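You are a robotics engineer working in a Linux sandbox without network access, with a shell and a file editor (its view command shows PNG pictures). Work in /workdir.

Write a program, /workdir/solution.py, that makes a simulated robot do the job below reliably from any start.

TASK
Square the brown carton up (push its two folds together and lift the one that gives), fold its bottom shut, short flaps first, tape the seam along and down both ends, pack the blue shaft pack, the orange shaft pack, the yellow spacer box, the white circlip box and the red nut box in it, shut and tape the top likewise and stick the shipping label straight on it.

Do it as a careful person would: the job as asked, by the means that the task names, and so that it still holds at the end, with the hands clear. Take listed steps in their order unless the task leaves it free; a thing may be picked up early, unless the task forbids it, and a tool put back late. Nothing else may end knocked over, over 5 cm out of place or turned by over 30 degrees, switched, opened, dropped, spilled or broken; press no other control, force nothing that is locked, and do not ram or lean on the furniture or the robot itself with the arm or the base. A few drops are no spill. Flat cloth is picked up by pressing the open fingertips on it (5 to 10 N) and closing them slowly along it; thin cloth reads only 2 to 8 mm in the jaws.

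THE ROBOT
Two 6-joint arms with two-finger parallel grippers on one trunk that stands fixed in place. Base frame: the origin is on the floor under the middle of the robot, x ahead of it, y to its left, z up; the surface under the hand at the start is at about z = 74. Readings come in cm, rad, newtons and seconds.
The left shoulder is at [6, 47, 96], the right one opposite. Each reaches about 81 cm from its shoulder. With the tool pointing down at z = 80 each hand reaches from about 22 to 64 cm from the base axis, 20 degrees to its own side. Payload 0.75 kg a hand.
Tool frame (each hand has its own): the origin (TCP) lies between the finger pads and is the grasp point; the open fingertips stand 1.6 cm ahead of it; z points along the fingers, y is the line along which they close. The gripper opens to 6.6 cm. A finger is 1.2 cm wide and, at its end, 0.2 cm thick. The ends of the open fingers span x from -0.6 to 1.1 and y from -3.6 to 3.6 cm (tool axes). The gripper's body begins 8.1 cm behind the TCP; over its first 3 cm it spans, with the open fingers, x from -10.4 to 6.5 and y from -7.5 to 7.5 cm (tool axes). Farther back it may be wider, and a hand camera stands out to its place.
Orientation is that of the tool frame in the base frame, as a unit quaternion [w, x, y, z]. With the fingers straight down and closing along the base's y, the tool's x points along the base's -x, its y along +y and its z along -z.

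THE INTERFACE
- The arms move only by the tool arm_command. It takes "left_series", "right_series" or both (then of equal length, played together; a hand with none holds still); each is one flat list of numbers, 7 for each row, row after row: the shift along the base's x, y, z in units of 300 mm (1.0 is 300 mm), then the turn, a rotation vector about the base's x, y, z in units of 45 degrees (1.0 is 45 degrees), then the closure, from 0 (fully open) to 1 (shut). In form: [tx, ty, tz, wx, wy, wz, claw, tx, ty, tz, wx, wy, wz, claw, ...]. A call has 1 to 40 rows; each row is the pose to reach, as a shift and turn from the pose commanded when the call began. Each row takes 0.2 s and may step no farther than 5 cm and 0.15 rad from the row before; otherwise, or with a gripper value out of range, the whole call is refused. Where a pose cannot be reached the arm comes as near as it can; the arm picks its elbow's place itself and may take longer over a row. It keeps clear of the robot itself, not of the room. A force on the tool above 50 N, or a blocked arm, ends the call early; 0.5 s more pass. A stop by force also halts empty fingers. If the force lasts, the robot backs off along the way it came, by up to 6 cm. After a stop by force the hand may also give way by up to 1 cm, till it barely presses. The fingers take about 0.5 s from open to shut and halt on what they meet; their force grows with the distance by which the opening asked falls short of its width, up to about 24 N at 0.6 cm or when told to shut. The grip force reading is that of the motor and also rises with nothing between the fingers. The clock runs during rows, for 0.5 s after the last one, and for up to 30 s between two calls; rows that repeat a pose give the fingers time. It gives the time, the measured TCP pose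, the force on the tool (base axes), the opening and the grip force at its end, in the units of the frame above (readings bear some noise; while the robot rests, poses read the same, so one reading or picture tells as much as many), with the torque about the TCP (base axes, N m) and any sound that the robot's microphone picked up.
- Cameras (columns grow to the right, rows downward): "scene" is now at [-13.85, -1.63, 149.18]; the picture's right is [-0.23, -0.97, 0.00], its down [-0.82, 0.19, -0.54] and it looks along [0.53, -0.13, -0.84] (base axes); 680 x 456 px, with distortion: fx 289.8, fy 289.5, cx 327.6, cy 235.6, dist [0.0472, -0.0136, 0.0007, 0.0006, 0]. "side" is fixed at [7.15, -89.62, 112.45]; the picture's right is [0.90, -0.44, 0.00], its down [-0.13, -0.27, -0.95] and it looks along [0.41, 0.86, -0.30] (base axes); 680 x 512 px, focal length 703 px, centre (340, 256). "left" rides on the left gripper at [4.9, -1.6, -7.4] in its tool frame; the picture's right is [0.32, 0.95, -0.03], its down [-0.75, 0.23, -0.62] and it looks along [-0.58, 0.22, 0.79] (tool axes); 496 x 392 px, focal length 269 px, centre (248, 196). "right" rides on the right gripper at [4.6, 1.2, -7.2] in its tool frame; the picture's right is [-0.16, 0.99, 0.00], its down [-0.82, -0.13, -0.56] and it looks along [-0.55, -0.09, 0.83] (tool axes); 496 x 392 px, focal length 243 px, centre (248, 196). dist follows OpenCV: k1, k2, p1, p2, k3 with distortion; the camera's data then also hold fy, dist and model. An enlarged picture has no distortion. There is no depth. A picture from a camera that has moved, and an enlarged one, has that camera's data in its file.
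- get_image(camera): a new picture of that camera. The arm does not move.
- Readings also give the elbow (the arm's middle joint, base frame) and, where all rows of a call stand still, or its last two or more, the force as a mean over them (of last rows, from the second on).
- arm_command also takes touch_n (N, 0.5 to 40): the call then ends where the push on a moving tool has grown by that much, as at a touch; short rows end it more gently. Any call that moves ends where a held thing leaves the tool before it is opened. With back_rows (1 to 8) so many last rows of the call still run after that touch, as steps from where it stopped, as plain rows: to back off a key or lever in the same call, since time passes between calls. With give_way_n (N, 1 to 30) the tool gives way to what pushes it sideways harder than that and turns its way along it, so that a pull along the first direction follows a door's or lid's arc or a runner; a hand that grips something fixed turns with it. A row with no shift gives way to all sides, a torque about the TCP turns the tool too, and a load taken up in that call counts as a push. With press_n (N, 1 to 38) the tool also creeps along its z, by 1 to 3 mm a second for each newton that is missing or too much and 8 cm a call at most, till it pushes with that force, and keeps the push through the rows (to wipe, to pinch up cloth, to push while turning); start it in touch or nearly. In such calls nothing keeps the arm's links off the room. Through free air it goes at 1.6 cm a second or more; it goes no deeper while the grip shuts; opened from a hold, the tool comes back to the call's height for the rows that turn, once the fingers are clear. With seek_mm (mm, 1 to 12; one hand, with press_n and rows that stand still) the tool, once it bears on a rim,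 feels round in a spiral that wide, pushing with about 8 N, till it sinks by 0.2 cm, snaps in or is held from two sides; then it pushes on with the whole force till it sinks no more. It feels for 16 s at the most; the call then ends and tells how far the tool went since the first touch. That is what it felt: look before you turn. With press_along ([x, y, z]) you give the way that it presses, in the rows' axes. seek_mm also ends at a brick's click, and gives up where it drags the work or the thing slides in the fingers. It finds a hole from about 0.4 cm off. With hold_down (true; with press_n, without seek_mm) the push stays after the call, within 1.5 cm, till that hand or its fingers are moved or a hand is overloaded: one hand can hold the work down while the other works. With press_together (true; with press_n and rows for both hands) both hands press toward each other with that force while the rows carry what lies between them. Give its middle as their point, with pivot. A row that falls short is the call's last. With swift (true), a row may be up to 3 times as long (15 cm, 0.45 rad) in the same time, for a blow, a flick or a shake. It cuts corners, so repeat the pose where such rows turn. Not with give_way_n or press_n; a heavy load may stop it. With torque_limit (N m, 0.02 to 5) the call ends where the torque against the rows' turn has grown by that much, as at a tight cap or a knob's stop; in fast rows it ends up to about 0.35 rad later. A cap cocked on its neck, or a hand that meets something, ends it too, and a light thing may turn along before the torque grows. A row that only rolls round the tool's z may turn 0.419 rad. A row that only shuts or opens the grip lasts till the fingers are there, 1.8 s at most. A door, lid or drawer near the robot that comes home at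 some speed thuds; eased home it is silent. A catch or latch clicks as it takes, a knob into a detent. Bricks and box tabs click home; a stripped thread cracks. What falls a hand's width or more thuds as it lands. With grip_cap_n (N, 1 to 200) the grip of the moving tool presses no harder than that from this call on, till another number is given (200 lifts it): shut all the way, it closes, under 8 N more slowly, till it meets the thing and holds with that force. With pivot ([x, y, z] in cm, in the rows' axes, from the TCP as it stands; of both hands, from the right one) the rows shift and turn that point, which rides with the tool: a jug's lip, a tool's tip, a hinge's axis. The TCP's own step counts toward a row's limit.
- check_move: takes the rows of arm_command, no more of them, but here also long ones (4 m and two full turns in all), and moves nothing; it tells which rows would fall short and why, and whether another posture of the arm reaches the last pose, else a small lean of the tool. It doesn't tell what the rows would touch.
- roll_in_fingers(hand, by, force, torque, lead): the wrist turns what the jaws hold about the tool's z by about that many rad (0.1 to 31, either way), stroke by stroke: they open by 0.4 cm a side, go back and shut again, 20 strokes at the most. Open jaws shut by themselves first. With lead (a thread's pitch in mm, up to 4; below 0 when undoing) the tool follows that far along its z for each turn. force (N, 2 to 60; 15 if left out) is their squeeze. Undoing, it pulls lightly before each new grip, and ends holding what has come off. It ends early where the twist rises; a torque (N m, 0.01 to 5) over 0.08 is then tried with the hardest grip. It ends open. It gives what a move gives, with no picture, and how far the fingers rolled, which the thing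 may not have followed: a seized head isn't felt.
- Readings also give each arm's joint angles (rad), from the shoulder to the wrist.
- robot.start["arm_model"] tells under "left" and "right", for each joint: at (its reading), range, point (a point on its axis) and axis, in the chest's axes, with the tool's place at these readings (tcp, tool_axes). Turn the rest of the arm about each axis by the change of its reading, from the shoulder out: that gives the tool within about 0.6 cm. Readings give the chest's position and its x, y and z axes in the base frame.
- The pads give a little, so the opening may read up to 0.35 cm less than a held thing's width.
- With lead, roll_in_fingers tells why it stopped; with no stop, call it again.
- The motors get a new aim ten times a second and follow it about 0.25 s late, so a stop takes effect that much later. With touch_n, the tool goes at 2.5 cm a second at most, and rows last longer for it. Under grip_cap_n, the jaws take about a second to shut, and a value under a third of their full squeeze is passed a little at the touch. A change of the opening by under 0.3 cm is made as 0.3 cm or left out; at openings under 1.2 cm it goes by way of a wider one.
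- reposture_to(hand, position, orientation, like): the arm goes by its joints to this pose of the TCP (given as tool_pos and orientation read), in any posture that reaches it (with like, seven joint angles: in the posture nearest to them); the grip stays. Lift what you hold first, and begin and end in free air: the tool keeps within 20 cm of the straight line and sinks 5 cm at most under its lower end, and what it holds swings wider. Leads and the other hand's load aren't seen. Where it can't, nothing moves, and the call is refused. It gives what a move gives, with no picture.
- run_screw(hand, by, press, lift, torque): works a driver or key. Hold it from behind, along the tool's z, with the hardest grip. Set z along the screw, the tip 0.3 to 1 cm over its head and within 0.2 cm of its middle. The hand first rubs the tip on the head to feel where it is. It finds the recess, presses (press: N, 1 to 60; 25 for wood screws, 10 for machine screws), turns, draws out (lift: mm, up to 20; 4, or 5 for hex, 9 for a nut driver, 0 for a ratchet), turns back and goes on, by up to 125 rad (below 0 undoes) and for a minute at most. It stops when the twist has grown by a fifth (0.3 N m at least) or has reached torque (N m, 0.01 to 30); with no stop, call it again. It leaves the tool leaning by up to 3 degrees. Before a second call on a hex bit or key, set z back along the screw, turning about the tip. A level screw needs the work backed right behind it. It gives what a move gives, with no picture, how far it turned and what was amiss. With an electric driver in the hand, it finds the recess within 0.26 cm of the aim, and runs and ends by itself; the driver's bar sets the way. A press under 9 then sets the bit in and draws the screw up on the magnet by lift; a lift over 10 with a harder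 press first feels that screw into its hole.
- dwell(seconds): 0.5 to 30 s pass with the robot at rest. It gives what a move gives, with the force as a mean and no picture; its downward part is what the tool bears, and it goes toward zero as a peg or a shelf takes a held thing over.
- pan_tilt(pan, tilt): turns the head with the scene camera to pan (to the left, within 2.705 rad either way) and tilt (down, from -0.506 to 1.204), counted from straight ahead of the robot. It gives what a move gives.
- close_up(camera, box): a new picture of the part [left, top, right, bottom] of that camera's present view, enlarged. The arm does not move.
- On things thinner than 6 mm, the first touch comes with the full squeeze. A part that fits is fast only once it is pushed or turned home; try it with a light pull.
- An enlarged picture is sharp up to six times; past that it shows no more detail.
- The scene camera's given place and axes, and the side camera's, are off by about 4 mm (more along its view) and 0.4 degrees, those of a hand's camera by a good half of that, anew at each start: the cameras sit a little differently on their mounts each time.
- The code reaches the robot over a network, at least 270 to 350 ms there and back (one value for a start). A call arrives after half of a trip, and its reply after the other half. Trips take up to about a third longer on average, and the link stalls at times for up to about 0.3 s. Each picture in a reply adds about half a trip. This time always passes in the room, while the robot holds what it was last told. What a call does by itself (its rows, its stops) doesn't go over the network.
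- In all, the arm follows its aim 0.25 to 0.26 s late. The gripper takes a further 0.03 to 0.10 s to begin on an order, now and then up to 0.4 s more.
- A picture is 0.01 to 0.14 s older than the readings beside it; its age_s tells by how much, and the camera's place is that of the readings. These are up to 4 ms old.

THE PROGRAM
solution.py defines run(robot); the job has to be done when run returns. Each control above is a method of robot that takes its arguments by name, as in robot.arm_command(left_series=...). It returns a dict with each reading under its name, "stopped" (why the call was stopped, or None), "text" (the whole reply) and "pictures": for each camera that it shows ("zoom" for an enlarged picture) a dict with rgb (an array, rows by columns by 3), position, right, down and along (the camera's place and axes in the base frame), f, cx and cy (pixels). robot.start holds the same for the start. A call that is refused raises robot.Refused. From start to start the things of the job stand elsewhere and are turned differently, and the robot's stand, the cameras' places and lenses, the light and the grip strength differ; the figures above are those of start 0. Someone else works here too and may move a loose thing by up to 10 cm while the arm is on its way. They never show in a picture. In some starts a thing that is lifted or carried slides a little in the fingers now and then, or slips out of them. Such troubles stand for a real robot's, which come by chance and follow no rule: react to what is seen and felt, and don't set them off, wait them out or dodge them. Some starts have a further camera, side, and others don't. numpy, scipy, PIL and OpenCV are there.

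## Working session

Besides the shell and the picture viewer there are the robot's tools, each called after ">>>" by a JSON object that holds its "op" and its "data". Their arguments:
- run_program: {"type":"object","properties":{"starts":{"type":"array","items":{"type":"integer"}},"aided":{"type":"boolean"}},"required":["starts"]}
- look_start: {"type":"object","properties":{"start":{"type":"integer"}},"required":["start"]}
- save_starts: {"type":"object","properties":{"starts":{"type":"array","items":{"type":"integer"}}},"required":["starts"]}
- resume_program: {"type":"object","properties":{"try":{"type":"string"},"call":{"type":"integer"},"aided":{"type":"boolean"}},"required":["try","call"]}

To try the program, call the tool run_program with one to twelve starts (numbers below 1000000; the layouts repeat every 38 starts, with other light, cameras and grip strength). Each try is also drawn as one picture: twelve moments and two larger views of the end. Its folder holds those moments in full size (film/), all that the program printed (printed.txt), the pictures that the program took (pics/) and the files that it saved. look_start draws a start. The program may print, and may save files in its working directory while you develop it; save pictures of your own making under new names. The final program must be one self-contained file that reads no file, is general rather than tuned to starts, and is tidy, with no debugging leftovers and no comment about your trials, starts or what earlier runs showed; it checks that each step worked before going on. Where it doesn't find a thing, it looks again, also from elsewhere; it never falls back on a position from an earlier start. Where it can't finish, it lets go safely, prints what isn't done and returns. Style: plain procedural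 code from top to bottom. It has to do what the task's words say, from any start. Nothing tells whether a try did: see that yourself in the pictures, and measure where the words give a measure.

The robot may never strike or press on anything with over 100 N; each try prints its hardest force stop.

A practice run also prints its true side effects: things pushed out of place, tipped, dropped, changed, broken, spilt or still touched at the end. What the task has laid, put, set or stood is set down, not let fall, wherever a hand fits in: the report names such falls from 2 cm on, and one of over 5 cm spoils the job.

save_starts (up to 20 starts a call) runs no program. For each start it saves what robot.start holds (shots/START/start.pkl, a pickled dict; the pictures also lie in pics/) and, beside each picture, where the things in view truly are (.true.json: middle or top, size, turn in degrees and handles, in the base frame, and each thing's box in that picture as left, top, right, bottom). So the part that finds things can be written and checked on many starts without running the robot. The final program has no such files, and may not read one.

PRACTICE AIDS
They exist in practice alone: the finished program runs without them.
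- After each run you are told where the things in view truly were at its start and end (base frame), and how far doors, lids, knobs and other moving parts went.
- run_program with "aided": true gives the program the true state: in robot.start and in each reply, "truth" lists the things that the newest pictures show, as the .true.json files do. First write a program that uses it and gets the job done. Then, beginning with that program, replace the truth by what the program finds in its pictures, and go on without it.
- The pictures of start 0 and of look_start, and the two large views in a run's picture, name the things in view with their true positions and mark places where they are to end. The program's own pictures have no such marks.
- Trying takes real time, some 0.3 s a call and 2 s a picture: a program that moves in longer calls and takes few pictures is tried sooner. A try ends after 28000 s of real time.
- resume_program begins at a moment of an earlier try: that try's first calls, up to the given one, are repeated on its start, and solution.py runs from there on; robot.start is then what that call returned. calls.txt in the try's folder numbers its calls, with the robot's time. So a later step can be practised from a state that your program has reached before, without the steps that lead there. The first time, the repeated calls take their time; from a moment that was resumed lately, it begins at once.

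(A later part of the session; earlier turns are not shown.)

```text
truly, at the start (base frame, cm): brown carton middle [47.5, -6.9, 75.3], turned -87.0 degrees; blue shaft pack middle [65.2, -20.6, 76.4], turned 86.0 degrees; brown carton inside top [43.1, -7.2, 83.5], turned -87.0 degrees; orange shaft pack middle [60.6, 10.5, 76.4], turned -60.0 degrees; yellow spacer box middle [36.1, 25.3, 76.8], turned -159.0 degrees; white circlip box middle [31.7, 15.5, 76.8], turned -173.0 degrees; red nut box middle [46.3, 31.1, 76.8], turned -108.0 degrees; shipping label middle [58.1, 30.3, 82.5], turned -80.0 degrees; brown carton front bottom flap middle [38.4, -7.4, 75.3], turned to 0.0 degrees (shut 90.0, open 0.0); brown carton left bottom flap middle [38.5, -1.9, 76.0], turned to 0.0 degrees (shut 90.0, open 0.0); brown carton back bottom flap middle [39.3, -23.4, 76.3], turned to 0.0 degrees (shut 90.0, open 0.0); brown carton left wall middle [47.2, -1.4, 76.0], turned to 2.0 degrees (shut 90.0, open 0.0); brown carton back wall middle [48.4, -22.9, 76.3], turned to 178.0 degrees (shut 90.0, open 0.0); brown carton right bottom flap middle [40.0, -28.9, 75.6], turned to -0.0 degrees (shut 90.0, open 0.0); brown carton right wall middle [48.7, -28.4, 75.6], turned to 2.0 degrees (shut 90.0, open 0.0); brown carton front top flap middle [56.6, -6.4, 75.3], turned to 0.0 degrees (shut 90.0, open 0.0)
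truly, at the end (base frame, cm): brown carton middle [42.7, -11.2, 80.4], turned -52.0 degrees; blue shaft pack middle [34.1, -18.0, 77.3], turned 129.0 degrees; brown carton inside top [36.3, -16.2, 75.9], turned -52.0 degrees; orange shaft pack middle [38.4, -14.6, 77.3], turned -46.0 degrees; yellow spacer box middle [41.7, -23.0, 80.5], turned 128.0 degrees; white circlip box middle [31.3, -9.7, 80.5], turned 128.0 degrees; red nut box middle [36.6, -16.3, 80.5], turned 129.0 degrees; shipping label middle [39.4, -13.6, 85.7], turned -141.0 degrees
truly, parts that move: brown carton front bottom flap turns from 90 (shut) to 0 (open) degrees: 0 at the start, 0 to 90.3 on the way, 90 at the end; brown carton left bottom flap turns from 90 (shut) to 0 (open) degrees: 0 at the start, -13.7 to 104.5 on the way, 89.7 at the end; brown carton back bottom flap turns from 90 (shut) to 0 (open) degrees: 0 at the start, 0 to 90.3 on the way, 90 at the end; brown carton left wall turns from 90 (shut) to 0 (open) degrees: 2 at the start, 2 to 99.2 on the way, 89.9 at the end; brown carton back wall turns from 90 (shut) to 0 (open) degrees: 178 at the start, 45 to 178 on the way, 90.1 at the end; brown carton right bottom flap turns from 90 (shut) to 0 (open) degrees: -0 at the start, -10.4 to 112.9 on the way, 89.7 at the end; brown carton right wall turns from 90 (shut) to 0 (open) degrees: 2 at the start, 2 to 135 on the way, 89.9 at the end; brown carton front top flap turns from 90 (shut) to 0 (open) degrees: 0 at the start, -9.8 to 90.3 on the way, 90.2 at the end

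start 551061: the program ran to its end; ended at 1699 s after 716 calls; force stops 0; side effects: none; picture: runs/160_start551061/film.png
truly, at the start (base frame, cm): brown carton middle [35.7, -3.5, 74.0], turned -93.0 degrees; blue shaft pack middle [53.2, -27.7, 75.0], turned -88.0 degrees; brown carton inside top [31.3, -3.3, 82.2], turned -93.0 degrees; orange shaft pack middle [56.5, 6.9, 75.0], turned 76.0 degrees; yellow spacer box middle [31.8, 19.6, 75.6], turned 159.0 degrees; white circlip box middle [31.5, 32.9, 75.6], turned -97.0 degrees; red nut box middle [48.6, 15.8, 75.7], turned 86.0 degrees; shipping label middle [44.4, 34.0, 81.1], turned -86.0 degrees; brown carton back wall middle [35.0, -19.5, 74.9], turned to 178.0 degrees (shut 90.0, open 0.0); brown carton back bottom flap middle [25.9, -19.1, 74.9], turned to 0.0 degrees (shut 90.0, open 0.0); label feeder middle [47.0, 34.1, 77.4], turned -86.0 degrees; brown carton front bottom flap middle [26.6, -3.1, 74.0], turned to 0.0 degrees (shut 90.0, open 0.0); brown carton left wall middle [36.0, 2.0, 74.7], turned to 2.0 degrees (shut 90.0, open 0.0); brown carton back top flap middle [44.1, -19.9, 74.9], turned to 0.0 degrees (shut 90.0, open 0.0); brown carton right wall middle [34.7, -25.0, 74.3], turned to 2.0 degrees (shut 90.0, open 0.0); brown carton left bottom flap middle [27.2, 2.4, 74.7], turned to 0.0 degrees (shut 90.0, open 0.0)
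truly, at the end (base frame, cm): brown carton middle [41.0, -12.5, 79.0], turned -53.0 degrees; blue shaft pack middle [36.9, -15.8, 75.9], turned 126.0 degrees; brown carton inside top [34.5, -17.4, 74.6], turned -53.0 degrees; orange shaft pack middle [32.7, -18.7, 75.9], turned 127.0 degrees; yellow spacer box middle [29.7, -10.7, 79.3], turned 127.0 degrees; white circlip box middle [39.8, -24.5, 79.3], turned -54.0 degrees; red nut box middle [34.7, -17.7, 79.3], turned -53.0 degrees; shipping label middle [37.7, -15.2, 84.3], turned -142.0 degrees; red tape gun middle [39.3, -49.9, 76.5], turned 29.0 degrees
truly, parts that move: brown carton back wall turns from 90 (shut) to 0 (open) degrees: 178 at the start, 45 to 178 on the way, 90.7 at the end; brown carton back bottom flap turns from 90 (shut) to 0 (open) degrees: 0 at the start, -1.2 to 90.3 on the way, 90 at the end; brown carton front bottom flap turns from 90 (shut) to 0 (open) degrees: 0 at the start, -0.8 to 90.3 on the way, 90 at the end; brown carton left wall turns from 90 (shut) to 0 (open) degrees: 2 at the start, 2 to 98.5 on the way, 89.3 at the end; brown carton back top flap turns from 90 (shut) to 0 (open) degrees: 0 at the start, -10 to 90.3 on the way, 90.1 at the end; brown carton right wall turns from 90 (shut) to 0 (open) degrees: 2 at the start, 2 to 135 on the way, 89.3 at the end; brown carton left bottom flap turns from 90 (shut) to 0 (open) degrees: 0 at the start, -15.8 to 105.6 on the way, 89.7 at the end; brown carton front top flap turns from 90 (shut) to 0 (open) degrees: 0 at the start, -10 to 90.3 on the way, 90.3 at the end
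Trouble in packing the yellow spacer box: the yellow spacer box was moved.

start 768005: the program ran to its end; ended at 2150 s after 968 calls; force stops 0; side effects: ct spacers was dropped, not set down; yellow spacer box was let fall 18 cm into its place; picture: runs/160_start768005/film.png
truly, at the start (base frame, cm): brown carton middle [41.4, -7.2, 75.1], turned -65.0 degrees; blue shaft pack middle [70.2, -19.3, 76.2], turned 103.0 degrees; brown carton inside top [37.4, -9.1, 83.3], turned -65.0 degrees; orange shaft pack middle [64.6, 9.0, 76.2], turned 129.0 degrees; yellow spacer box middle [33.1, 22.7, 76.8], turned -73.0 degrees; white circlip box middle [47.1, 17.5, 76.8], turned -128.0 degrees; red nut box middle [45.2, 27.7, 76.8], turned -94.0 degrees; shipping label middle [58.1, 30.2, 82.3], turned -57.0 degrees; brown carton left bottom flap middle [31.2, -5.9, 75.8], turned to 0.0 degrees (shut 90.0, open 0.0); brown carton left wall middle [39.1, -2.2, 75.8], turned to 2.0 degrees (shut 90.0, open 0.0); brown carton front bottom flap middle [33.1, -11.0, 75.1], turned to 0.0 degrees (shut 90.0, open 0.0); brown carton left top flap middle [47.0, 1.5, 75.8], turned to 0.0 degrees (shut 90.0, open 0.0); brown carton front top flap middle [49.7, -3.4, 75.1], turned to 0.0 degrees (shut 90.0, open 0.0); brown carton back bottom flap middle [39.9, -25.5, 76.1], turned to 0.0 degrees (shut 90.0, open 0.0); brown carton back wall middle [48.2, -21.7, 76.1], turned to 178.0 degrees (shut 90.0, open 0.0); label feeder middle [60.3, 31.6, 78.5], turned -57.0 degrees
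truly, at the end (base frame, cm): brown carton middle [43.8, -0.6, 80.2], turned -93.0 degrees; blue shaft pack middle [32.7, 0.1, 77.1], turned 88.0 degrees; brown carton inside top [35.6, -0.2, 75.7], turned -93.0 degrees; orange shaft pack middle [39.7, -0.1, 77.1], turned 80.0 degrees; yellow spacer box middle [36.6, 6.6, 79.2], turned -97.0 degrees; white circlip box middle [27.7, 32.3, 76.8], turned 91.0 degrees; red nut box middle [39.4, 39.2, 76.8], turned 0.0 degrees; shipping label middle [58.1, 30.2, 82.3], turned -57.0 degrees
truly, parts that move: brown carton left bottom flap turns from 90 (shut) to 0 (open) degrees: 0 at the start, -16.1 to 100.8 on the way, 89.8 at the end; brown carton left wall turns from 90 (shut) to 0 (open) degrees: 2 at the start, 2 to 98.6 on the way, 90.5 at the end; brown carton front bottom flap turns from 90 (shut) to 0 (open) degrees: 0 at the start, 0 to 90.3 on the way, 90.1 at the end; brown carton left top flap turns from 90 (shut) to 0 (open) degrees: 0 at the start, -15.4 to 0 on the way, -15.2 at the end; brown carton front top flap turns from 90 (shut) to 0 (open) degrees: 0 at the start, -9.2 to 1.3 on the way, -8.5 at the end; brown carton back bottom flap turns from 90 (shut) to 0 (open) degrees: 0 at the start, -0.1 to 90.3 on the way, 90.1 at the end; brown carton back wall turns from 90 (shut) to 0 (open) degrees: 178 at the start, 45 to 178 on the way, 89.5 at the end; brown carton back top flap turns from 90 (shut) to 0 (open) degrees: 0 at the start, -10.9 to 3.6 on the way, -10.3 at the end
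Trouble in packing the blue shaft pack: the blue shaft pack was moved.
Trouble in packing the yellow spacer box: stopped in row 33 (left hand): the held thing left the tool; the commanded pose is now the measured one.
Trouble in packing the yellow spacer box: the yellow spacer box is not to be found.
Trouble in packing the yellow spacer box: the yellow spacer box is not to be found.
Trouble in packing the yellow spacer box: the yellow spacer box is not to be found.
Trouble in packing the yellow spacer box: the yellow spacer box is not to be found.
Trouble in packing the yellow spacer box: the yellow spacer box is not to be found.
Trouble in packing the yellow spacer box: the yellow spacer box is not to be found.
Trouble in packing the yellow spacer box: the yellow spacer box is not to be found.
Not done: packing the yellow spacer box, packing the white circlip box, packing the red nut box, bringing it back to the taping place, shutting and taping its top, putting the tape gun back, sticking the label on.

start 562237: the program ran to its end; ended at 1977 s after 783 calls; force stops 0; side effects: none; picture: runs/160_start562237/film.png
truly, at the start (base frame, cm): brown carton middle [37.6, -14.5, 73.9], turned -91.0 degrees; blue shaft pack middle [59.6, -3.8, 75.0], turned -72.0 degrees; brown carton inside top [33.1, -14.4, 82.1], turned -91.0 degrees; orange shaft pack middle [58.2, -29.6, 75.0], turned -89.0 degrees; yellow spacer box middle [46.3, 10.0, 75.3], turned 172.0 degrees; white circlip box middle [46.1, 19.9, 75.3], turned -110.0 degrees; red nut box middle [31.6, 7.2, 75.5], turned -167.0 degrees; shipping label middle [63.0, 15.8, 81.1], turned -91.0 degrees; brown carton left wall middle [37.7, -9.0, 74.6], turned to 2.0 degrees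 (shut 90.0, open 0.0); brown carton front top flap middle [46.7, -14.7, 73.9], turned to 0.0 degrees (shut 90.0, open 0.0); brown carton left top flap middle [46.4, -9.1, 74.6], turned to 0.0 degrees (shut 90.0, open 0.0); brown carton front bottom flap middle [28.4, -14.3, 73.9], turned to 0.0 degrees (shut 90.0, open 0.0); brown carton left bottom flap middle [28.9, -8.8, 74.6], turned to 0.0 degrees (shut 90.0, open 0.0); brown carton back wall middle [37.2, -30.5, 74.9], turned to 178.0 degrees (shut 90.0, open 0.0); brown carton back top flap middle [46.4, -30.6, 74.9], turned to 0.0 degrees (shut 90.0, open 0.0); brown carton back bottom flap middle [28.1, -30.3, 74.9], turned to 0.0 degrees (shut 90.0, open 0.0)
truly, at the end (base frame, cm): brown carton middle [43.7, -12.2, 79.0], turned -52.0 degrees; blue shaft pack middle [39.3, -15.3, 75.9], turned -52.0 degrees; brown carton inside top [37.3, -17.3, 74.5], turned -52.0 degrees; orange shaft pack middle [35.3, -18.7, 75.9], turned 128.0 degrees; yellow spacer box middle [42.7, -24.0, 79.1], turned -52.0 degrees; white circlip box middle [32.2, -10.5, 79.1], turned -52.0 degrees; red nut box middle [37.4, -17.2, 79.1], turned -52.0 degrees; shipping label middle [40.5, -14.8, 84.2], turned -141.0 degrees; red tape gun middle [46.9, -59.3, 76.5], turned 66.0 degrees
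truly, parts that move: brown carton left wall turns from 90 (shut) to 0 (open) degrees: 2 at the start, 2 to 98.1 on the way, 90.9 at the end; brown carton front top flap turns from 90 (shut) to 0 (open) degrees: 0 at the start, -9.5 to 90.3 on the way, 90.2 at the end; brown carton left top flap turns from 90 (shut) to 0 (open) degrees: 0 at the start, -15.5 to 104.3 on the way, 89.9 at the end; brown carton front bottom flap turns from 90 (shut) to 0 (open) degrees: 0 at the start, 0 to 90.3 on the way, 90 at the end; brown carton left bottom flap turns from 90 (shut) to 0 (open) degrees: 0 at the start, -15 to 105.2 on the way, 89.7 at the end; brown carton back wall turns from 90 (shut) to 0 (open) degrees: 178 at the start, 45 to 178 on the way, 89.1 at the end; brown carton back top flap turns from 90 (shut) to 0 (open) degrees: 0 at the start, -9.4 to 90.3 on the way, 90.1 at the end; brown carton back bottom flap turns from 90 (shut) to 0 (open) degrees: 0 at the start, -0.2 to 90.3 on the way, 90 at the end
Trouble in packing the blue shaft pack: the blue shaft pack is not in the jaws.
Trouble in packing the orange shaft pack: stopped in row 6 (right hand): the held thing left the tool; the commanded pose is now the measured one.

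start 231396: the program ran to its end; ended at 626 s after 312 calls; force stops 0; side effects: none; picture: runs/160_start231396/film.png
truly, at the start (base frame, cm): brown carton middle [45.3, -5.0, 73.4], turned -94.0 degrees; blue shaft pack middle [61.6, 8.1, 74.4], turned -77.0 degrees; brown carton inside top [40.8, -4.7, 81.6], turned -94.0 degrees; orange shaft pack middle [65.4, -22.2, 74.4], turned -82.0 degrees; yellow spacer box middle [42.4, 28.3, 75.0], turned -28.0 degrees; white circlip box middle [39.8, 38.7, 75.0], turned -16.0 degrees; red nut box middle [29.1, 29.7, 75.0], turned 133.0 degrees; shipping label middle [63.5, 29.4, 80.5], turned -68.0 degrees; brown carton front bottom flap middle [36.2, -4.4, 73.4], turned to 0.0 degrees (shut 90.0, open 0.0); brown carton back bottom flap middle [35.1, -20.3, 74.3], turned to 0.0 degrees (shut 90.0, open 0.0); brown carton left bottom flap middle [36.9, 1.1, 74.1], turned to 0.0 degrees (shut 90.0, open 0.0); brown carton back wall middle [44.2, -20.9, 74.3], turned to 178.0 degrees (shut 90.0, open 0.0); brown carton left wall middle [45.6, 0.5, 74.1], turned to 2.0 degrees (shut 90.0, open 0.0); brown carton right bottom flap middle [35.2, -25.9, 73.7], turned to -0.0 degrees (shut 90.0, open 0.0); brown carton front top flap middle [54.4, -5.5, 73.4], turned to 0.0 degrees (shut 90.0, open 0.0); brown carton back top flap middle [53.4, -21.5, 74.3], turned to 0.0 degrees (shut 90.0, open 0.0)
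truly, at the end (base frame, cm): brown carton middle [35.9, -19.7, 86.4], turned -17.0 degrees; blue shaft pack middle [61.6, 8.1, 74.4], turned -77.0 degrees; brown carton inside top [38.3, -11.8, 90.8], turned -17.0 degrees; orange shaft pack middle [65.4, -22.2, 74.4], turned -82.0 degrees; yellow spacer box middle [42.4, 28.3, 75.0], turned -28.0 degrees; white circlip box middle [39.8, 38.7, 75.0], turned -16.0 degrees; red nut box middle [29.1, 29.7, 75.0], turned 133.0 degrees; shipping label middle [63.5, 29.4, 80.5], turned -68.0 degrees; brown carton front bottom flap middle [36.6, -17.6, 94.8], turned to 32.8 degrees (shut 90.0, open 0.0)
truly, parts that move: brown carton front bottom flap turns from 90 (shut) to 0 (open) degrees: 0 at the start, -0.6 to 63 on the way, 32.8 at the end; brown carton back bottom flap turns from 90 (shut) to 0 (open) degrees: 0 at the start, -0.5 to 66 on the way, 33.4 at the end; brown carton left bottom flap turns from 90 (shut) to 0 (open) degrees: 0 at the start, -14.3 to 103.6 on the way, 85.4 at the end; brown carton back wall turns from 90 (shut) to 0 (open) degrees: 178 at the start, 45 to 178 on the way, 90 at the end; brown carton left wall turns from 90 (shut) to 0 (open) degrees: 2 at the start, 2 to 98.5 on the way, 90 at the end; brown carton right bottom flap turns from 90 (shut) to 0 (open) degrees: -0 at the start, -10.4 to 107.3 on the way, 85.3 at the end; brown carton front top flap turns from 90 (shut) to 0 (open) degrees: 0 at the start, 0 to 0.1 on the way, 0.1 at the end; brown carton back top flap turns from 90 (shut) to 0 (open) degrees: 0 at the start, -0.8 to 0 on the way, -0.8 at the end
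Trouble in shutting and taping its bottom: the long flaps do not come over the short ones.
Trouble in shutting and taping its bottom: the right hand has no room.
Trouble in shutting and taping its bottom: the right hand has no room.
Trouble in shutting and taping its bottom: the right hand has no room.
Trouble in shutting and taping its bottom: the right hand has no room.
Trouble in shutting and taping its bottom: the right hand has no room.
Trouble in shutting and taping its bottom: the right hand has no room.
Trouble in shutting and taping its bottom: the right hand has no room.
Not done: shutting and taping its bottom, bringing it to the packing place, turning it over, spreading its flaps, packing the blue shaft pack, packing the orange shaft pack, packing the yellow spacer box, packing the white circlip box, packing the red nut box, bringing it back to the taping place, shutting and taping its top, putting the tape gun back, sticking the label on.

start 783484: the program ran to its end; ended at 1766 s after 755 calls; force stops 0; side effects: none; picture: runs/160_start783484/film.png
truly, at the start (base frame, cm): brown carton middle [36.7, -8.2, 74.2], turned -94.0 degrees; blue shaft pack middle [55.3, -0.3, 75.2], turned -95.0 degrees; brown carton inside top [32.2, -7.9, 82.4], turned -94.0 degrees; orange shaft pack middle [54.6, -30.7, 75.2], turned -88.0 degrees; yellow spacer box middle [45.1, 12.3, 75.6], turned -38.0 degrees; white circlip box middle [31.0, 12.9, 75.6], turned -176.0 degrees; red nut box middle [32.3, 32.5, 75.6], turned 102.0 degrees; shipping label middle [48.8, 24.0, 81.3], turned -94.0 degrees; brown carton left wall middle [37.1, -2.7, 74.9], turned to 2.0 degrees (shut 90.0, open 0.0); brown carton front bottom flap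 middle [27.5, -7.5, 74.2], turned to 0.0 degrees (shut 90.0, open 0.0); brown carton left bottom flap middle [28.3, -2.1, 74.9], turned to 0.0 degrees (shut 90.0, open 0.0); brown carton back wall middle [35.5, -24.2, 75.2], turned to 178.0 degrees (shut 90.0, open 0.0); brown carton front top flap middle [45.8, -8.9, 74.2], turned to 0.0 degrees (shut 90.0, open 0.0); brown carton left top flap middle [45.8, -3.4, 74.9], turned to 0.0 degrees (shut 90.0, open 0.0); brown carton back bottom flap middle [26.4, -23.5, 75.2], turned to 0.0 degrees (shut 90.0, open 0.0); brown carton back top flap middle [44.6, -24.8, 75.2], turned to 0.0 degrees (shut 90.0, open 0.0)
truly, at the end (base frame, cm): brown carton middle [42.4, -12.1, 79.3], turned -52.0 degrees; blue shaft pack middle [33.7, -19.0, 76.2], turned -52.0 degrees; brown carton inside top [36.0, -17.1, 74.8], turned -52.0 degrees; orange shaft pack middle [37.9, -15.5, 76.2], turned 128.0 degrees; yellow spacer box middle [30.9, -10.1, 79.3], turned -52.0 degrees; white circlip box middle [35.9, -17.2, 79.3], turned -52.0 degrees; red nut box middle [41.2, -23.9, 79.3], turned -52.0 degrees; shipping label middle [39.0, -14.6, 84.5], turned -140.0 degrees; red tape gun middle [38.6, -53.7, 76.7], turned 49.0 degrees
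truly, parts that move: brown carton left wall turns from 90 (shut) to 0 (open) degrees: 2 at the start, 2 to 100.9 on the way, 91.5 at the end; brown carton front bottom flap turns from 90 (shut) to 0 (open) degrees: 0 at the start, 0 to 90.3 on the way, 90 at the end; brown carton left bottom flap turns from 90 (shut) to 0 (open) degrees: 0 at the start, -16 to 105.4 on the way, 89.7 at the end; brown carton back wall turns from 90 (shut) to 0 (open) degrees: 178 at the start, 45 to 178 on the way, 88.5 at the end; brown carton front top flap turns from 90 (shut) to 0 (open) degrees: 0 at the start, -9.9 to 90.3 on the way, 90.2 at the end; brown carton left top flap turns from 90 (shut) to 0 (open) degrees: 0 at the start, -15.4 to 104.6 on the way, 89.9 at the end; brown carton back bottom flap turns from 90 (shut) to 0 (open) degrees: 0 at the start, 0 to 90.3 on the way, 90 at the end; brown carton back top flap turns from 90 (shut) to 0 (open) degrees: 0 at the start, -9.5 to 90.3 on the way, 90.1 at the end
Trouble in packing the blue shaft pack: the blue shaft pack was moved.
Trouble in packing the blue shaft pack: the blue shaft pack is too heavy at this reach.

start 921150: the program ran to its end; ended at 1795 s after 730 calls; force stops 0; side effects: none; picture: runs/160_start921150/film.png
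truly, at the start (base frame, cm): brown carton middle [45.8, 2.0, 74.4], turned -83.0 degrees; blue shaft pack middle [66.9, -18.5, 75.4], turned 91.0 degrees; brown carton inside top [41.4, 1.4, 82.6], turned -83.0 degrees; orange shaft pack middle [66.9, 12.1, 75.4], turned 86.0 degrees; yellow spacer box middle [45.1, 41.6, 76.0], turned -65.0 degrees; white circlip box middle [38.8, 26.6, 76.0], turned -20.0 degrees; red nut box middle [34.9, 41.3, 76.0], turned -154.0 degrees; shipping label middle [57.6, 35.2, 81.5], turned -121.0 degrees; brown carton front bottom flap middle [36.7, 0.9, 74.4], turned to 0.0 degrees (shut 90.0, open 0.0); brown carton left bottom flap middle [36.5, 6.4, 75.1], turned to 0.0 degrees (shut 90.0, open 0.0); brown carton back bottom flap middle [38.6, -15.0, 75.3], turned to 0.0 degrees (shut 90.0, open 0.0); brown carton left wall middle [45.1, 7.5, 75.1], turned to 2.0 degrees (shut 90.0, open 0.0); brown carton back wall middle [47.7, -13.9, 75.3], turned to 178.0 degrees (shut 90.0, open 0.0); brown carton right bottom flap middle [39.7, -20.4, 74.7], turned to -0.0 degrees (shut 90.0, open 0.0); brown carton right wall middle [48.4, -19.4, 74.7], turned to 2.0 degrees (shut 90.0, open 0.0); brown carton front top flap middle [54.9, 3.1, 74.4], turned to 0.0 degrees (shut 90.0, open 0.0)
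truly, at the end (base frame, cm): brown carton middle [47.0, -10.2, 79.5], turned -51.0 degrees; blue shaft pack middle [42.9, -13.5, 76.4], turned 129.0 degrees; brown carton inside top [40.7, -15.4, 75.0], turned -51.0 degrees; orange shaft pack middle [38.6, -16.8, 76.4], turned 129.0 degrees; yellow spacer box middle [35.4, -8.8, 79.7], turned -51.0 degrees; white circlip box middle [46.2, -22.1, 79.7], turned -51.0 degrees; red nut box middle [41.0, -16.0, 79.7], turned -51.0 degrees; shipping label middle [43.7, -12.7, 84.7], turned -140.0 degrees
truly, parts that move: brown carton front bottom flap turns from 90 (shut) to 0 (open) degrees: 0 at the start, 0 to 90.3 on the way, 90 at the end; brown carton left bottom flap turns from 90 (shut) to 0 (open) degrees: 0 at the start, -14.1 to 104.6 on the way, 89.7 at the end; brown carton back bottom flap turns from 90 (shut) to 0 (open) degrees: 0 at the start, 0 to 90.3 on the way, 90 at the end; brown carton left wall turns from 90 (shut) to 0 (open) degrees: 2 at the start, 2 to 98.8 on the way, 91.2 at the end; brown carton back wall turns from 90 (shut) to 0 (open) degrees: 178 at the start, 45 to 178 on the way, 88.8 at the end; brown carton right bottom flap turns from 90 (shut) to 0 (open) degrees: -0 at the start, -14.8 to 108.9 on the way, 89.7 at the end; brown carton right wall turns from 90 (shut) to 0 (open) degrees: 2 at the start, 2 to 135 on the way, 91.2 at the end; brown carton front top flap turns from 90 (shut) to 0 (open) degrees: 0 at the start, -9.4 to 90.3 on the way, 90.2 at the end
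Trouble in shutting and taping its bottom: the right arm does not reach.

start 392231: the program ran to its end; ended at 1762 s after 735 calls; force stops 0; side effects: none; picture: runs/160_start392231/film.png
truly, at the start (base frame, cm): brown carton middle [46.1, 3.7, 74.1], turned -95.0 degrees; blue shaft pack middle [68.8, 22.4, 75.2], turned 172.0 degrees; brown carton inside top [41.7, 4.1, 82.3], turned -95.0 degrees; orange shaft pack middle [61.2, -20.7, 75.2], turned -98.0 degrees; yellow spacer box middle [43.1, 23.8, 75.5], turned 157.0 degrees; white circlip box middle [43.3, 41.4, 75.5], turned -58.0 degrees; red nut box middle [33.7, 24.9, 75.5], turned 89.0 degrees; shipping label middle [58.5, 35.8, 81.3], turned -95.0 degrees; label feeder middle [61.1, 35.6, 77.5], turned -95.0 degrees; brown carton back bottom flap middle [35.7, -11.5, 75.1], turned to 0.0 degrees (shut 90.0, open 0.0); brown carton front bottom flap middle [37.0, 4.5, 74.1], turned to 0.0 degrees (shut 90.0, open 0.0); brown carton left bottom flap middle [37.9, 9.9, 74.8], turned to 0.0 degrees (shut 90.0, open 0.0); brown carton left wall middle [46.6, 9.2, 74.8], turned to 2.0 degrees (shut 90.0, open 0.0); brown carton back wall middle [44.8, -12.2, 75.1], turned to 178.0 degrees (shut 90.0, open 0.0); brown carton left top flap middle [55.3, 8.5, 74.8], turned to 0.0 degrees (shut 90.0, open 0.0); brown carton back top flap middle [53.9, -13.0, 75.1], turned to 0.0 degrees (shut 90.0, open 0.0)
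truly, at the end (base frame, cm): brown carton middle [45.2, -12.6, 79.2], turned -52.0 degrees; blue shaft pack middle [41.1, -15.4, 76.1], turned 129.0 degrees; brown carton inside top [38.8, -17.6, 74.7], turned -52.0 degrees; orange shaft pack middle [36.7, -19.2, 76.1], turned -52.0 degrees; yellow spacer box middle [44.0, -24.4, 79.3], turned 128.0 degrees; white circlip box middle [33.7, -10.8, 79.3], turned -52.0 degrees; red nut box middle [38.9, -17.8, 79.3], turned -52.0 degrees; shipping label middle [41.7, -15.2, 84.5], turned -141.0 degrees
truly, parts that move: brown carton back bottom flap turns from 90 (shut) to 0 (open) degrees: 0 at the start, -0.2 to 90.3 on the way, 90 at the end; brown carton front bottom flap turns from 90 (shut) to 0 (open) degrees: 0 at the start, 0 to 90.3 on the way, 90 at the end; brown carton left bottom flap turns from 90 (shut) to 0 (open) degrees: 0 at the start, -14.5 to 102 on the way, 89.7 at the end; brown carton left wall turns from 90 (shut) to 0 (open) degrees: 2 at the start, 2 to 98.6 on the way, 91.4 at the end; brown carton back wall turns from 90 (shut) to 0 (open) degrees: 178 at the start, 45 to 178 on the way, 88.6 at the end; brown carton left top flap turns from 90 (shut) to 0 (open) degrees: 0 at the start, -15.1 to 103.3 on the way, 90 at the end; brown carton back top flap turns from 90 (shut) to 0 (open) degrees: 0 at the start, -10.5 to 90.3 on the way, 90.2 at the end; brown carton front top flap turns from 90 (shut) to 0 (open) degrees: 0 at the start, -9.3 to 90.3 on the way, 90.3 at the end

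start 519724: the program ran to its end; ended at 2130 s after 853 calls; force stops 0; side effects: none; picture: runs/160_start519724/film.png
truly, at the start (base frame, cm): brown carton middle [45.5, -17.2, 74.3], turned -94.0 degrees; blue shaft pack middle [63.4, -13.1, 75.3], turned -90.0 degrees; brown carton inside top [41.1, -16.9, 82.5], turned -94.0 degrees; orange shaft pack middle [63.2, -40.7, 75.3], turned -93.0 degrees; yellow spacer box middle [49.8, 1.6, 75.8], turned 168.0 degrees; white circlip box middle [47.2, 13.4, 75.7], turned 176.0 degrees; red nut box middle [34.3, 17.7, 75.7], turned 33.0 degrees; shipping label middle [57.4, 15.1, 81.5], turned -94.0 degrees; brown carton back wall middle [44.4, -33.1, 75.3], turned to 178.0 degrees (shut 90.0, open 0.0); brown carton back bottom flap middle [35.3, -32.5, 75.3], turned to 0.0 degrees (shut 90.0, open 0.0); brown carton right bottom flap middle [35.3, -38.0, 74.6], turned to -0.0 degrees (shut 90.0, open 0.0); brown carton back top flap middle [53.5, -33.8, 75.3], turned to 0.0 degrees (shut 90.0, open 0.0); brown carton front bottom flap middle [36.4, -16.6, 74.3], turned to 0.0 degrees (shut 90.0, open 0.0); brown carton left wall middle [45.9, -11.7, 75.0], turned to 2.0 degrees (shut 90.0, open 0.0); brown carton left bottom flap middle [37.2, -11.1, 75.0], turned to 0.0 degrees (shut 90.0, open 0.0); brown carton front top flap middle [54.6, -17.8, 74.3], turned to 0.0 degrees (shut 90.0, open 0.0)
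truly, at the end (base frame, cm): brown carton middle [46.1, -11.9, 79.4], turned -52.0 degrees; blue shaft pack middle [37.0, -18.6, 76.3], turned -51.0 degrees; brown carton inside top [39.7, -16.9, 74.9], turned -52.0 degrees; orange shaft pack middle [41.4, -15.1, 76.3], turned 129.0 degrees; yellow spacer box middle [34.5, -10.1, 79.4], turned -52.0 degrees; white circlip box middle [39.6, -17.0, 79.4], turned -52.0 degrees; red nut box middle [44.8, -23.8, 79.4], turned 129.0 degrees; shipping label middle [42.6, -14.5, 84.6], turned -141.0 degrees; red tape gun middle [47.6, -59.2, 76.8], turned -49.0 degrees
truly, parts that move: brown carton back wall turns from 90 (shut) to 0 (open) degrees: 178 at the start, 45 to 178 on the way, 88.1 at the end; brown carton back bottom flap turns from 90 (shut) to 0 (open) degrees: 0 at the start, -13.7 to 90.3 on the way, 90 at the end; brown carton right bottom flap turns from 90 (shut) to 0 (open) degrees: -0 at the start, -10.5 to 109.1 on the way, 89.7 at the end; brown carton back top flap turns from 90 (shut) to 0 (open) degrees: 0 at the start, -8.8 to 90.3 on the way, 90.1 at the end; brown carton front bottom flap turns from 90 (shut) to 0 (open) degrees: 0 at the start, -11.4 to 90.3 on the way, 90 at the end; brown carton left wall turns from 90 (shut) to 0 (open) degrees: 2 at the start, 2 to 97.8 on the way, 91.9 at the end; brown carton left bottom flap turns from 90 (shut) to 0 (open) degrees: 0 at the start, -15 to 102.7 on the way, 89.7 at the end; brown carton front top flap turns from 90 (shut) to 0 (open) degrees: 0 at the start, -10.6 to 90.3 on the way, 90.2 at the end
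Trouble in making room: the yellow spacer box was moved.
Trouble in shutting and taping its bottom: stopped in row 19 (right hand): the arm was blocked (hand on something outside); the commanded pose is now the measured one.
Trouble in shutting and taping its bottom: the short flaps do not fold in.
Trouble in shutting and taping its bottom: the short flaps do not fold in.
Trouble in shutting and taping its bottom: the short flaps do not fold in.
Trouble in shutting and taping its bottom: the short flaps do not fold in.
```

View /workdir/runs/160_start803871/film.png

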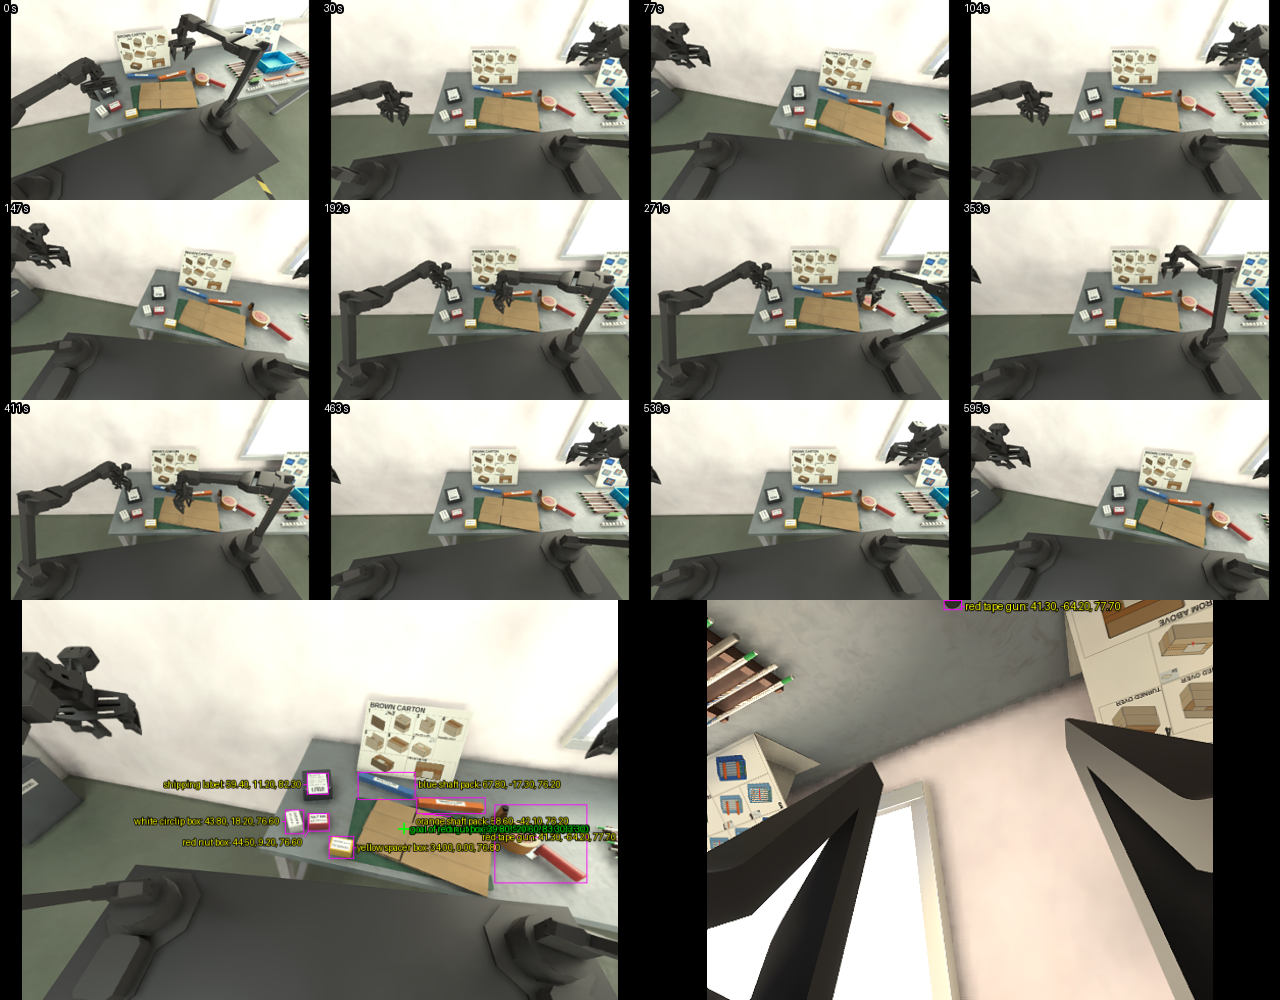

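```bash
cd /workdir && cp -r prog prog_160 && cat prog/d_things.py
```

```text
# ------------------------------------------------------------------ finding the things

PACKS = ("blue shaft pack", "orange shaft pack")
BOXES = ("yellow spacer box", "white circlip box", "red nut box")
CARTON, GUN, LABEL = "brown carton", "red tape gun", "white shipping label"
HALF_SIZES = {**dict.fromkeys(PACKS, (12.3, 1.5, 1.4)), **dict.fromkeys(BOXES, (3.72, 2.5, 1.87)),
              CARTON: (21.5, 13.1, 0.77), GUN: (15.35, 6.25, 2.9), LABEL: (5.7, 3.8, 0.01)}
FEEDER_HEIGHT = 7.5
WORK_AREA = (np.array([49.0, -14.0, 78.0]), np.eye(3), np.array([30.0, 72.0, 9.0]))
HALF_LENGTH, HALF_WIDTH, BOARD, FLAP = 13.5, 8.0, 0.4, 8.0   # the carton's inside, its board and its flaps
HINGE_HEIGHTS = (5.1, 4.7, 5.1, 4.7)                         # above the walls' middle: near, right, far and left flap
OPEN, SHUT = (0, 0, 0, 0), (90, 90, 90, 90)                  # the angles of these flaps
SPREAD, HALF_OPEN = (-15, -15, -15, -15), (34, 86, 34, 86)
MAT = 0.2
GUN_HUB = np.array([3.55, 1.0, 0.0])


def carton_blocks(middle, axes, upper, lower, corner_angle=90.0):
    """Each wall with its upper and its lower flap; upper and lower give the flaps' angles."""
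    slant, blocks = heading(corner_angle), []
    for k, (way, hinge) in enumerate(zip((X, slant, -X, -slant), HINGE_HEIGHTS)):
        half, out = (HALF_LENGTH, HALF_WIDTH)[k % 2], np.array([way[1], -way[0], 0])
        centre = (-HALF_WIDTH * slant, HALF_LENGTH * X, HALF_WIDTH * slant, -HALF_LENGTH * X)[k] + BOARD / 2 * out
        blocks.append((centre, [way, out, Z], [half, BOARD / 2, hinge]))
        for up, angle in ((Z, upper[k]), (-Z, lower[k])):
            c, s = cos_sin(angle)
            blocks.append((centre + hinge * up + (FLAP / 2 - 0.1) * (c * up - s * out), [way, c * out + s * up, c * up - s * out],
                           [half - 0.3, BOARD / 2, FLAP / 2 + 0.1]))
    return [(middle + axes @ centre, axes @ np.transpose(rows), np.array(half)) for centre, rows, half in blocks]


def as_parts(blocks):
    return [corners_of(*block) for block in blocks]


def gun_blocks(middle, axes):
    """The tape gun's handle, head and roll. Its x points to its head."""
    blocks = [([-8.85, -1.7, 0], 0, [6.45, 1.2, 1.7]), ([12, -3.6, 0], 0, [3.7, 2.8, 2.9])]
    blocks += [(GUN_HUB, yaw, [5.4, 2.2, 2.9]) for yaw in (0, 45, 90, 135)]
    return [(middle + axes @ centre, axes @ turn(Z, yaw), np.array(half)) for centre, yaw, half in blocks]


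def gun_parts(middle, axes):
    """The tape gun's red parts: its handle and the hub of its roll."""
    rim = np.array([heading(angle) for angle in range(0, 360, 20)])
    handle = [[x, -1.7 + i * y, j * z] for x in (-15.3, -2.4) for y, z in ((1.05, 1.3), (0.6, 1.75)) for i in (-1, 1) for j in (-1, 1)]
    return [middle + np.array(part) @ axes.T for part in (handle, GUN_HUB + 2.45 * Z + 3.75 * rim)]


def as_block(name, numbers):
    """Middle, axes and half sizes of a thing on the table, from its x, y, yaw, scale and extra height."""
    x, y, yaw, scale, lift = numbers
    half = scale * np.array(HALF_SIZES[name])
    return np.array([x, y, world["table"] + lift + (FEEDER_HEIGHT if name == LABEL else half[2])]), turn(Z, yaw), half


def looks_of(name, block):
    """The shapes that a thing's colour may take. Of a white box, any side may be as dark as the table."""
    middle, axes, _ = block
    corners = corners_of(*block)
    if name == CARTON:
        return [as_parts(carton_blocks(middle, axes @ turn(X, 90), OPEN, OPEN, 2.0))]
    if name == GUN:
        return [gun_parts(middle, axes)]
    if name == "white circlip box":
        return [[corners[[1, 3, 5, 7] + feet]] for feet in ([0, 2, 4, 6], [], [0, 2], [0, 4])]
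    return [[corners]]


def may_be_at(name, spot):
    """Whether a spot is in the work area, on the table, and not far from where the thing was."""
    areas = [WORK_AREA, world.get("table top", WORK_AREA)]
    return gaps_to(spot, areas).max() <= 0 and (name not in things or gap_to(spot, [things[name]]) < 30)


def share_around(contour, mask, hidden):
    """How much of a narrow band round a patch belongs to the mask."""
    patch = cv2.drawContours(np.zeros_like(mask), [contour], -1, 1, -1)
    band = cv2.dilate(patch, np.ones((11, 11), np.uint8)) > cv2.dilate(patch, np.ones((5, 5), np.uint8))
    return mask[band & ~hidden].sum() / (band.sum() + 1)


def sightings(name, view):
    """Fits of a thing to each patch of its colour in the work area: (merit, agreement, share seen, numbers)."""
    hidden = hidden_part(view, as_parts(solids.get(CARTON, []) if name != CARTON else []))
    spread = np.array([3, 3, 30, 0.03 if name in BOXES else 1e-4, 1e-4 if world["table felt"] else 1.0])
    anchor = np.vstack(looks_of(name, as_block(name, [0, 0, 0, 1, 0]))[0][:1 if name == GUN else None]).mean(0)
    others = [block for other in PACKS + BOXES + (LABEL,) if other != name for block in solids.get(other, [])]
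    brown = colour_masks(view, "brown")[0]
    for mask in colour_masks(view, name.split()[0]):
        edges = edge_pixels(mask, hidden)
        for contour in cv2.findContours(mask, cv2.RETR_EXTERNAL, cv2.CHAIN_APPROX_SIMPLE)[0]:
            if cv2.contourArea(contour) < 100:
                continue
            spot = point_at(view, np.array(cv2.minAreaRect(contour)[0]), anchor[2])
            area = cv2.contourArea(cv2.convexHull(contour)) / pixels_per_cm(view, spot) ** 2
            sight = spot + np.outer([0, 1.5, 3], unit(camera_pose(view)[0] - spot))
            if not 5 < area < 12 * np.prod(HALF_SIZES[name][:2]) or not may_be_at(name, spot) or gap_to(sight, others).min() < 0.3:
                continue
            if "white" in name and share_around(contour, brown, hidden) > 0.55:   # a label on one of the leaflet's cartons
                continue
            guesses = [[*(spot - turn(Z, yaw) @ anchor)[:2], yaw, 1, 0] for yaw in range(-180, 180, 12)]
            if name in things and gap_to(spot, [things[name]]) < 1:
                guesses.append([*things[name][0][:2], yaw_of(things[name][1][:, 0]), 1, 0])
            for k in range(len(looks_of(name, as_block(name, guesses[0])))):
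                numbers, agreement, seen = fit_outline(view, edges, hidden, lambda n: looks_of(name, as_block(name, n))[k], guesses, spread)
                if abs(numbers[3] - 1) < 0.125:
                    yield agreement ** 2 * seen * area ** 0.15, agreement, seen, numbers


def note_place(name, block):
    """Notes where a thing is. With the label go the space under its free end, the feeder and its peeling bar."""
    things[name] = middle, axes, half = block
    solids[name] = gun_blocks(middle, axes) if name == GUN else [block]
    if name == LABEL:
        parts = [(-1.4 * Z, half + 1.4 * Z), ([3, 0, -FEEDER_HEIGHT / 2], [5.5, 5.9, FEEDER_HEIGHT / 2]), ([-2.5, 0, -1], [1, 5.2, 1])]
        solids[name] = [(middle + axes @ centre, axes, np.array(size)) for centre, size in parts]


def outline_of(block):
    middle, axes, half = block
    return middle + np.array([[x, y, 0] for x in np.linspace(-1, 1, 2 + int(half[0])) for y in (-1, 0, 1)]) * half @ axes.T


def gap_to_others(name, block):
    return gap_to(outline_of(block), all_but(name)).min()


def spotted(name, view, least_seen):
    """Looks for a thing in one view and, if enough of its outline shows, notes where it is."""
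    fits = [fit for fit in sightings(name, view) if fit[1] > 0.7 and fit[2] > least_seen]
    dev_view("spot_" + name.split()[0] + name.split()[-1], view)  # dev
    if not fits:
        note("not spotted", name, view["camera"])  # dev
        return False
    numbers = max(fits, key=lambda fit: fit[0])[3]
    if name != GUN and heading(numbers[2]) @ (X if name == LABEL else -Y) < 0:
        numbers[2] += 180
    note_place(name, as_block(name, numbers))
    dev_spotted(name, view, max(fits, key=lambda fit: fit[0])[1:])  # dev
    return True


def confirmed(name, view):
    """Whether a view shows a thing about where it is thought to be. If so, its place is corrected."""
    middle, axes, half = things[name]

    def block(numbers):
        return middle + axes @ numbers[:3], axes @ turn(Z, numbers[3]), half

    hidden = hidden_part(view, as_parts(solids[CARTON]) if name != CARTON else ())
    end_on = name in PACKS and view["camera"] in HANDS   # such a view tells little about the place along the pack
    guesses, spread = [[way, 0, 0, 0] for way in ((0,) if end_on else (0, 3, -3, 6, -6, 9, -9))], [0.06 if end_on else 0.7, 0.7, 0.03, 4]
    numbers, agreement, seen = max((best_fit(view, name.split()[0], hidden, lambda n: looks_of(name, block(n))[k], guesses, spread)
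                                    for k in range(len(looks_of(name, things[name])))), key=lambda fit: fit[1])
    dev_view("conf_" + name.split()[0] + name.split()[-1], view, parts=looks_of(name, block(numbers))[0])  # dev
    if agreement < 0.7 or seen < (0.2 if agreement > 0.9 else 0.3) or length(numbers[:2]) > 1.8 or abs(numbers[3]) > 10:
        note("not confirmed", name, view["camera"], numbers, agreement, seen)  # dev
        return False
    note_place(name, block(numbers * [1, 1, 0, 1]))
    dev_spotted(name, view, (agreement, seen))  # dev
    return True


def look_around(pan=-0.15):
    """Turns the head to the work area and gives views of its left, middle and right part."""
    ask("pan_tilt", pan=pan, tilt=0.85)
    look("scene")
    middle, axes, half = WORK_AREA
    return [look_closely(corners_of(middle + y * Y, axes, [half[0] - 4, half[1] - 42, 0]), 0) for y in (0, 40, -40)]


def searched_out(name, views):
    """Looks closely at the likeliest patches in wide views until one of them is the thing."""
    fits = sorted((fit for view in views for fit in sightings(name, view)), key=lambda fit: -fit[0])
    tried = []
    for block in (as_block(name, fit[3]) for fit in fits):
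        if len(tried) < 4 and all(length(block[0] - place) > 6 for place in tried):
            tried.append(block[0])
            if spotted(name, look_closely(corners_of(*block), 5), 0.6):
                return True
    return False


def peek(hand, target):
    """Brings a hand's camera above a point and gives its view, or None where the arm cannot get there."""
    away = unit((target - shoulder(hand)) * FLAT)
    for back, height, angle in itertools.product((4, 10, 16), (20, 27), (-15, 0, 15)):
        pose = (target - back * away + height * Z, tool(lean(away, angle), x=-away), FULL_OPENING)
        if room_along(hand, [pose]) > 3:
            travel(hand, [pose])
            return look(hand)
    return None


def find(name):
    """Finds a thing on the table, where it was last seen or elsewhere, and gives its middle, axes and half sizes."""
    if name in things:
        view = look_closely(corners_of(*things[name]), 5)
        if spotted(name, view, 0.6) or confirmed(name, view):
            return things[name]
    empty_hands = [hand for hand in HANDS if not arms[hand]["holds"]]
    spots = [things[name][0]] if name in things else []
    for pan in (-0.15, 0.1):
        for spot in spots:
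            hand = min(empty_hands, key=lambda hand: length(spot - shoulder(hand)))
            view = peek(hand, spot)
            if view and spotted(name, view, 0.5):
                return things[name]
        for hand in empty_hands:
            park(hand)
        if searched_out(name, look_around(pan)):
            return things[name]
        spots = [np.array([x, y, world["table"]]) for y in (35, 8, -18, -45) for x in (32, 60)]
    raise Trouble(f"the {name} is not to be found")
```

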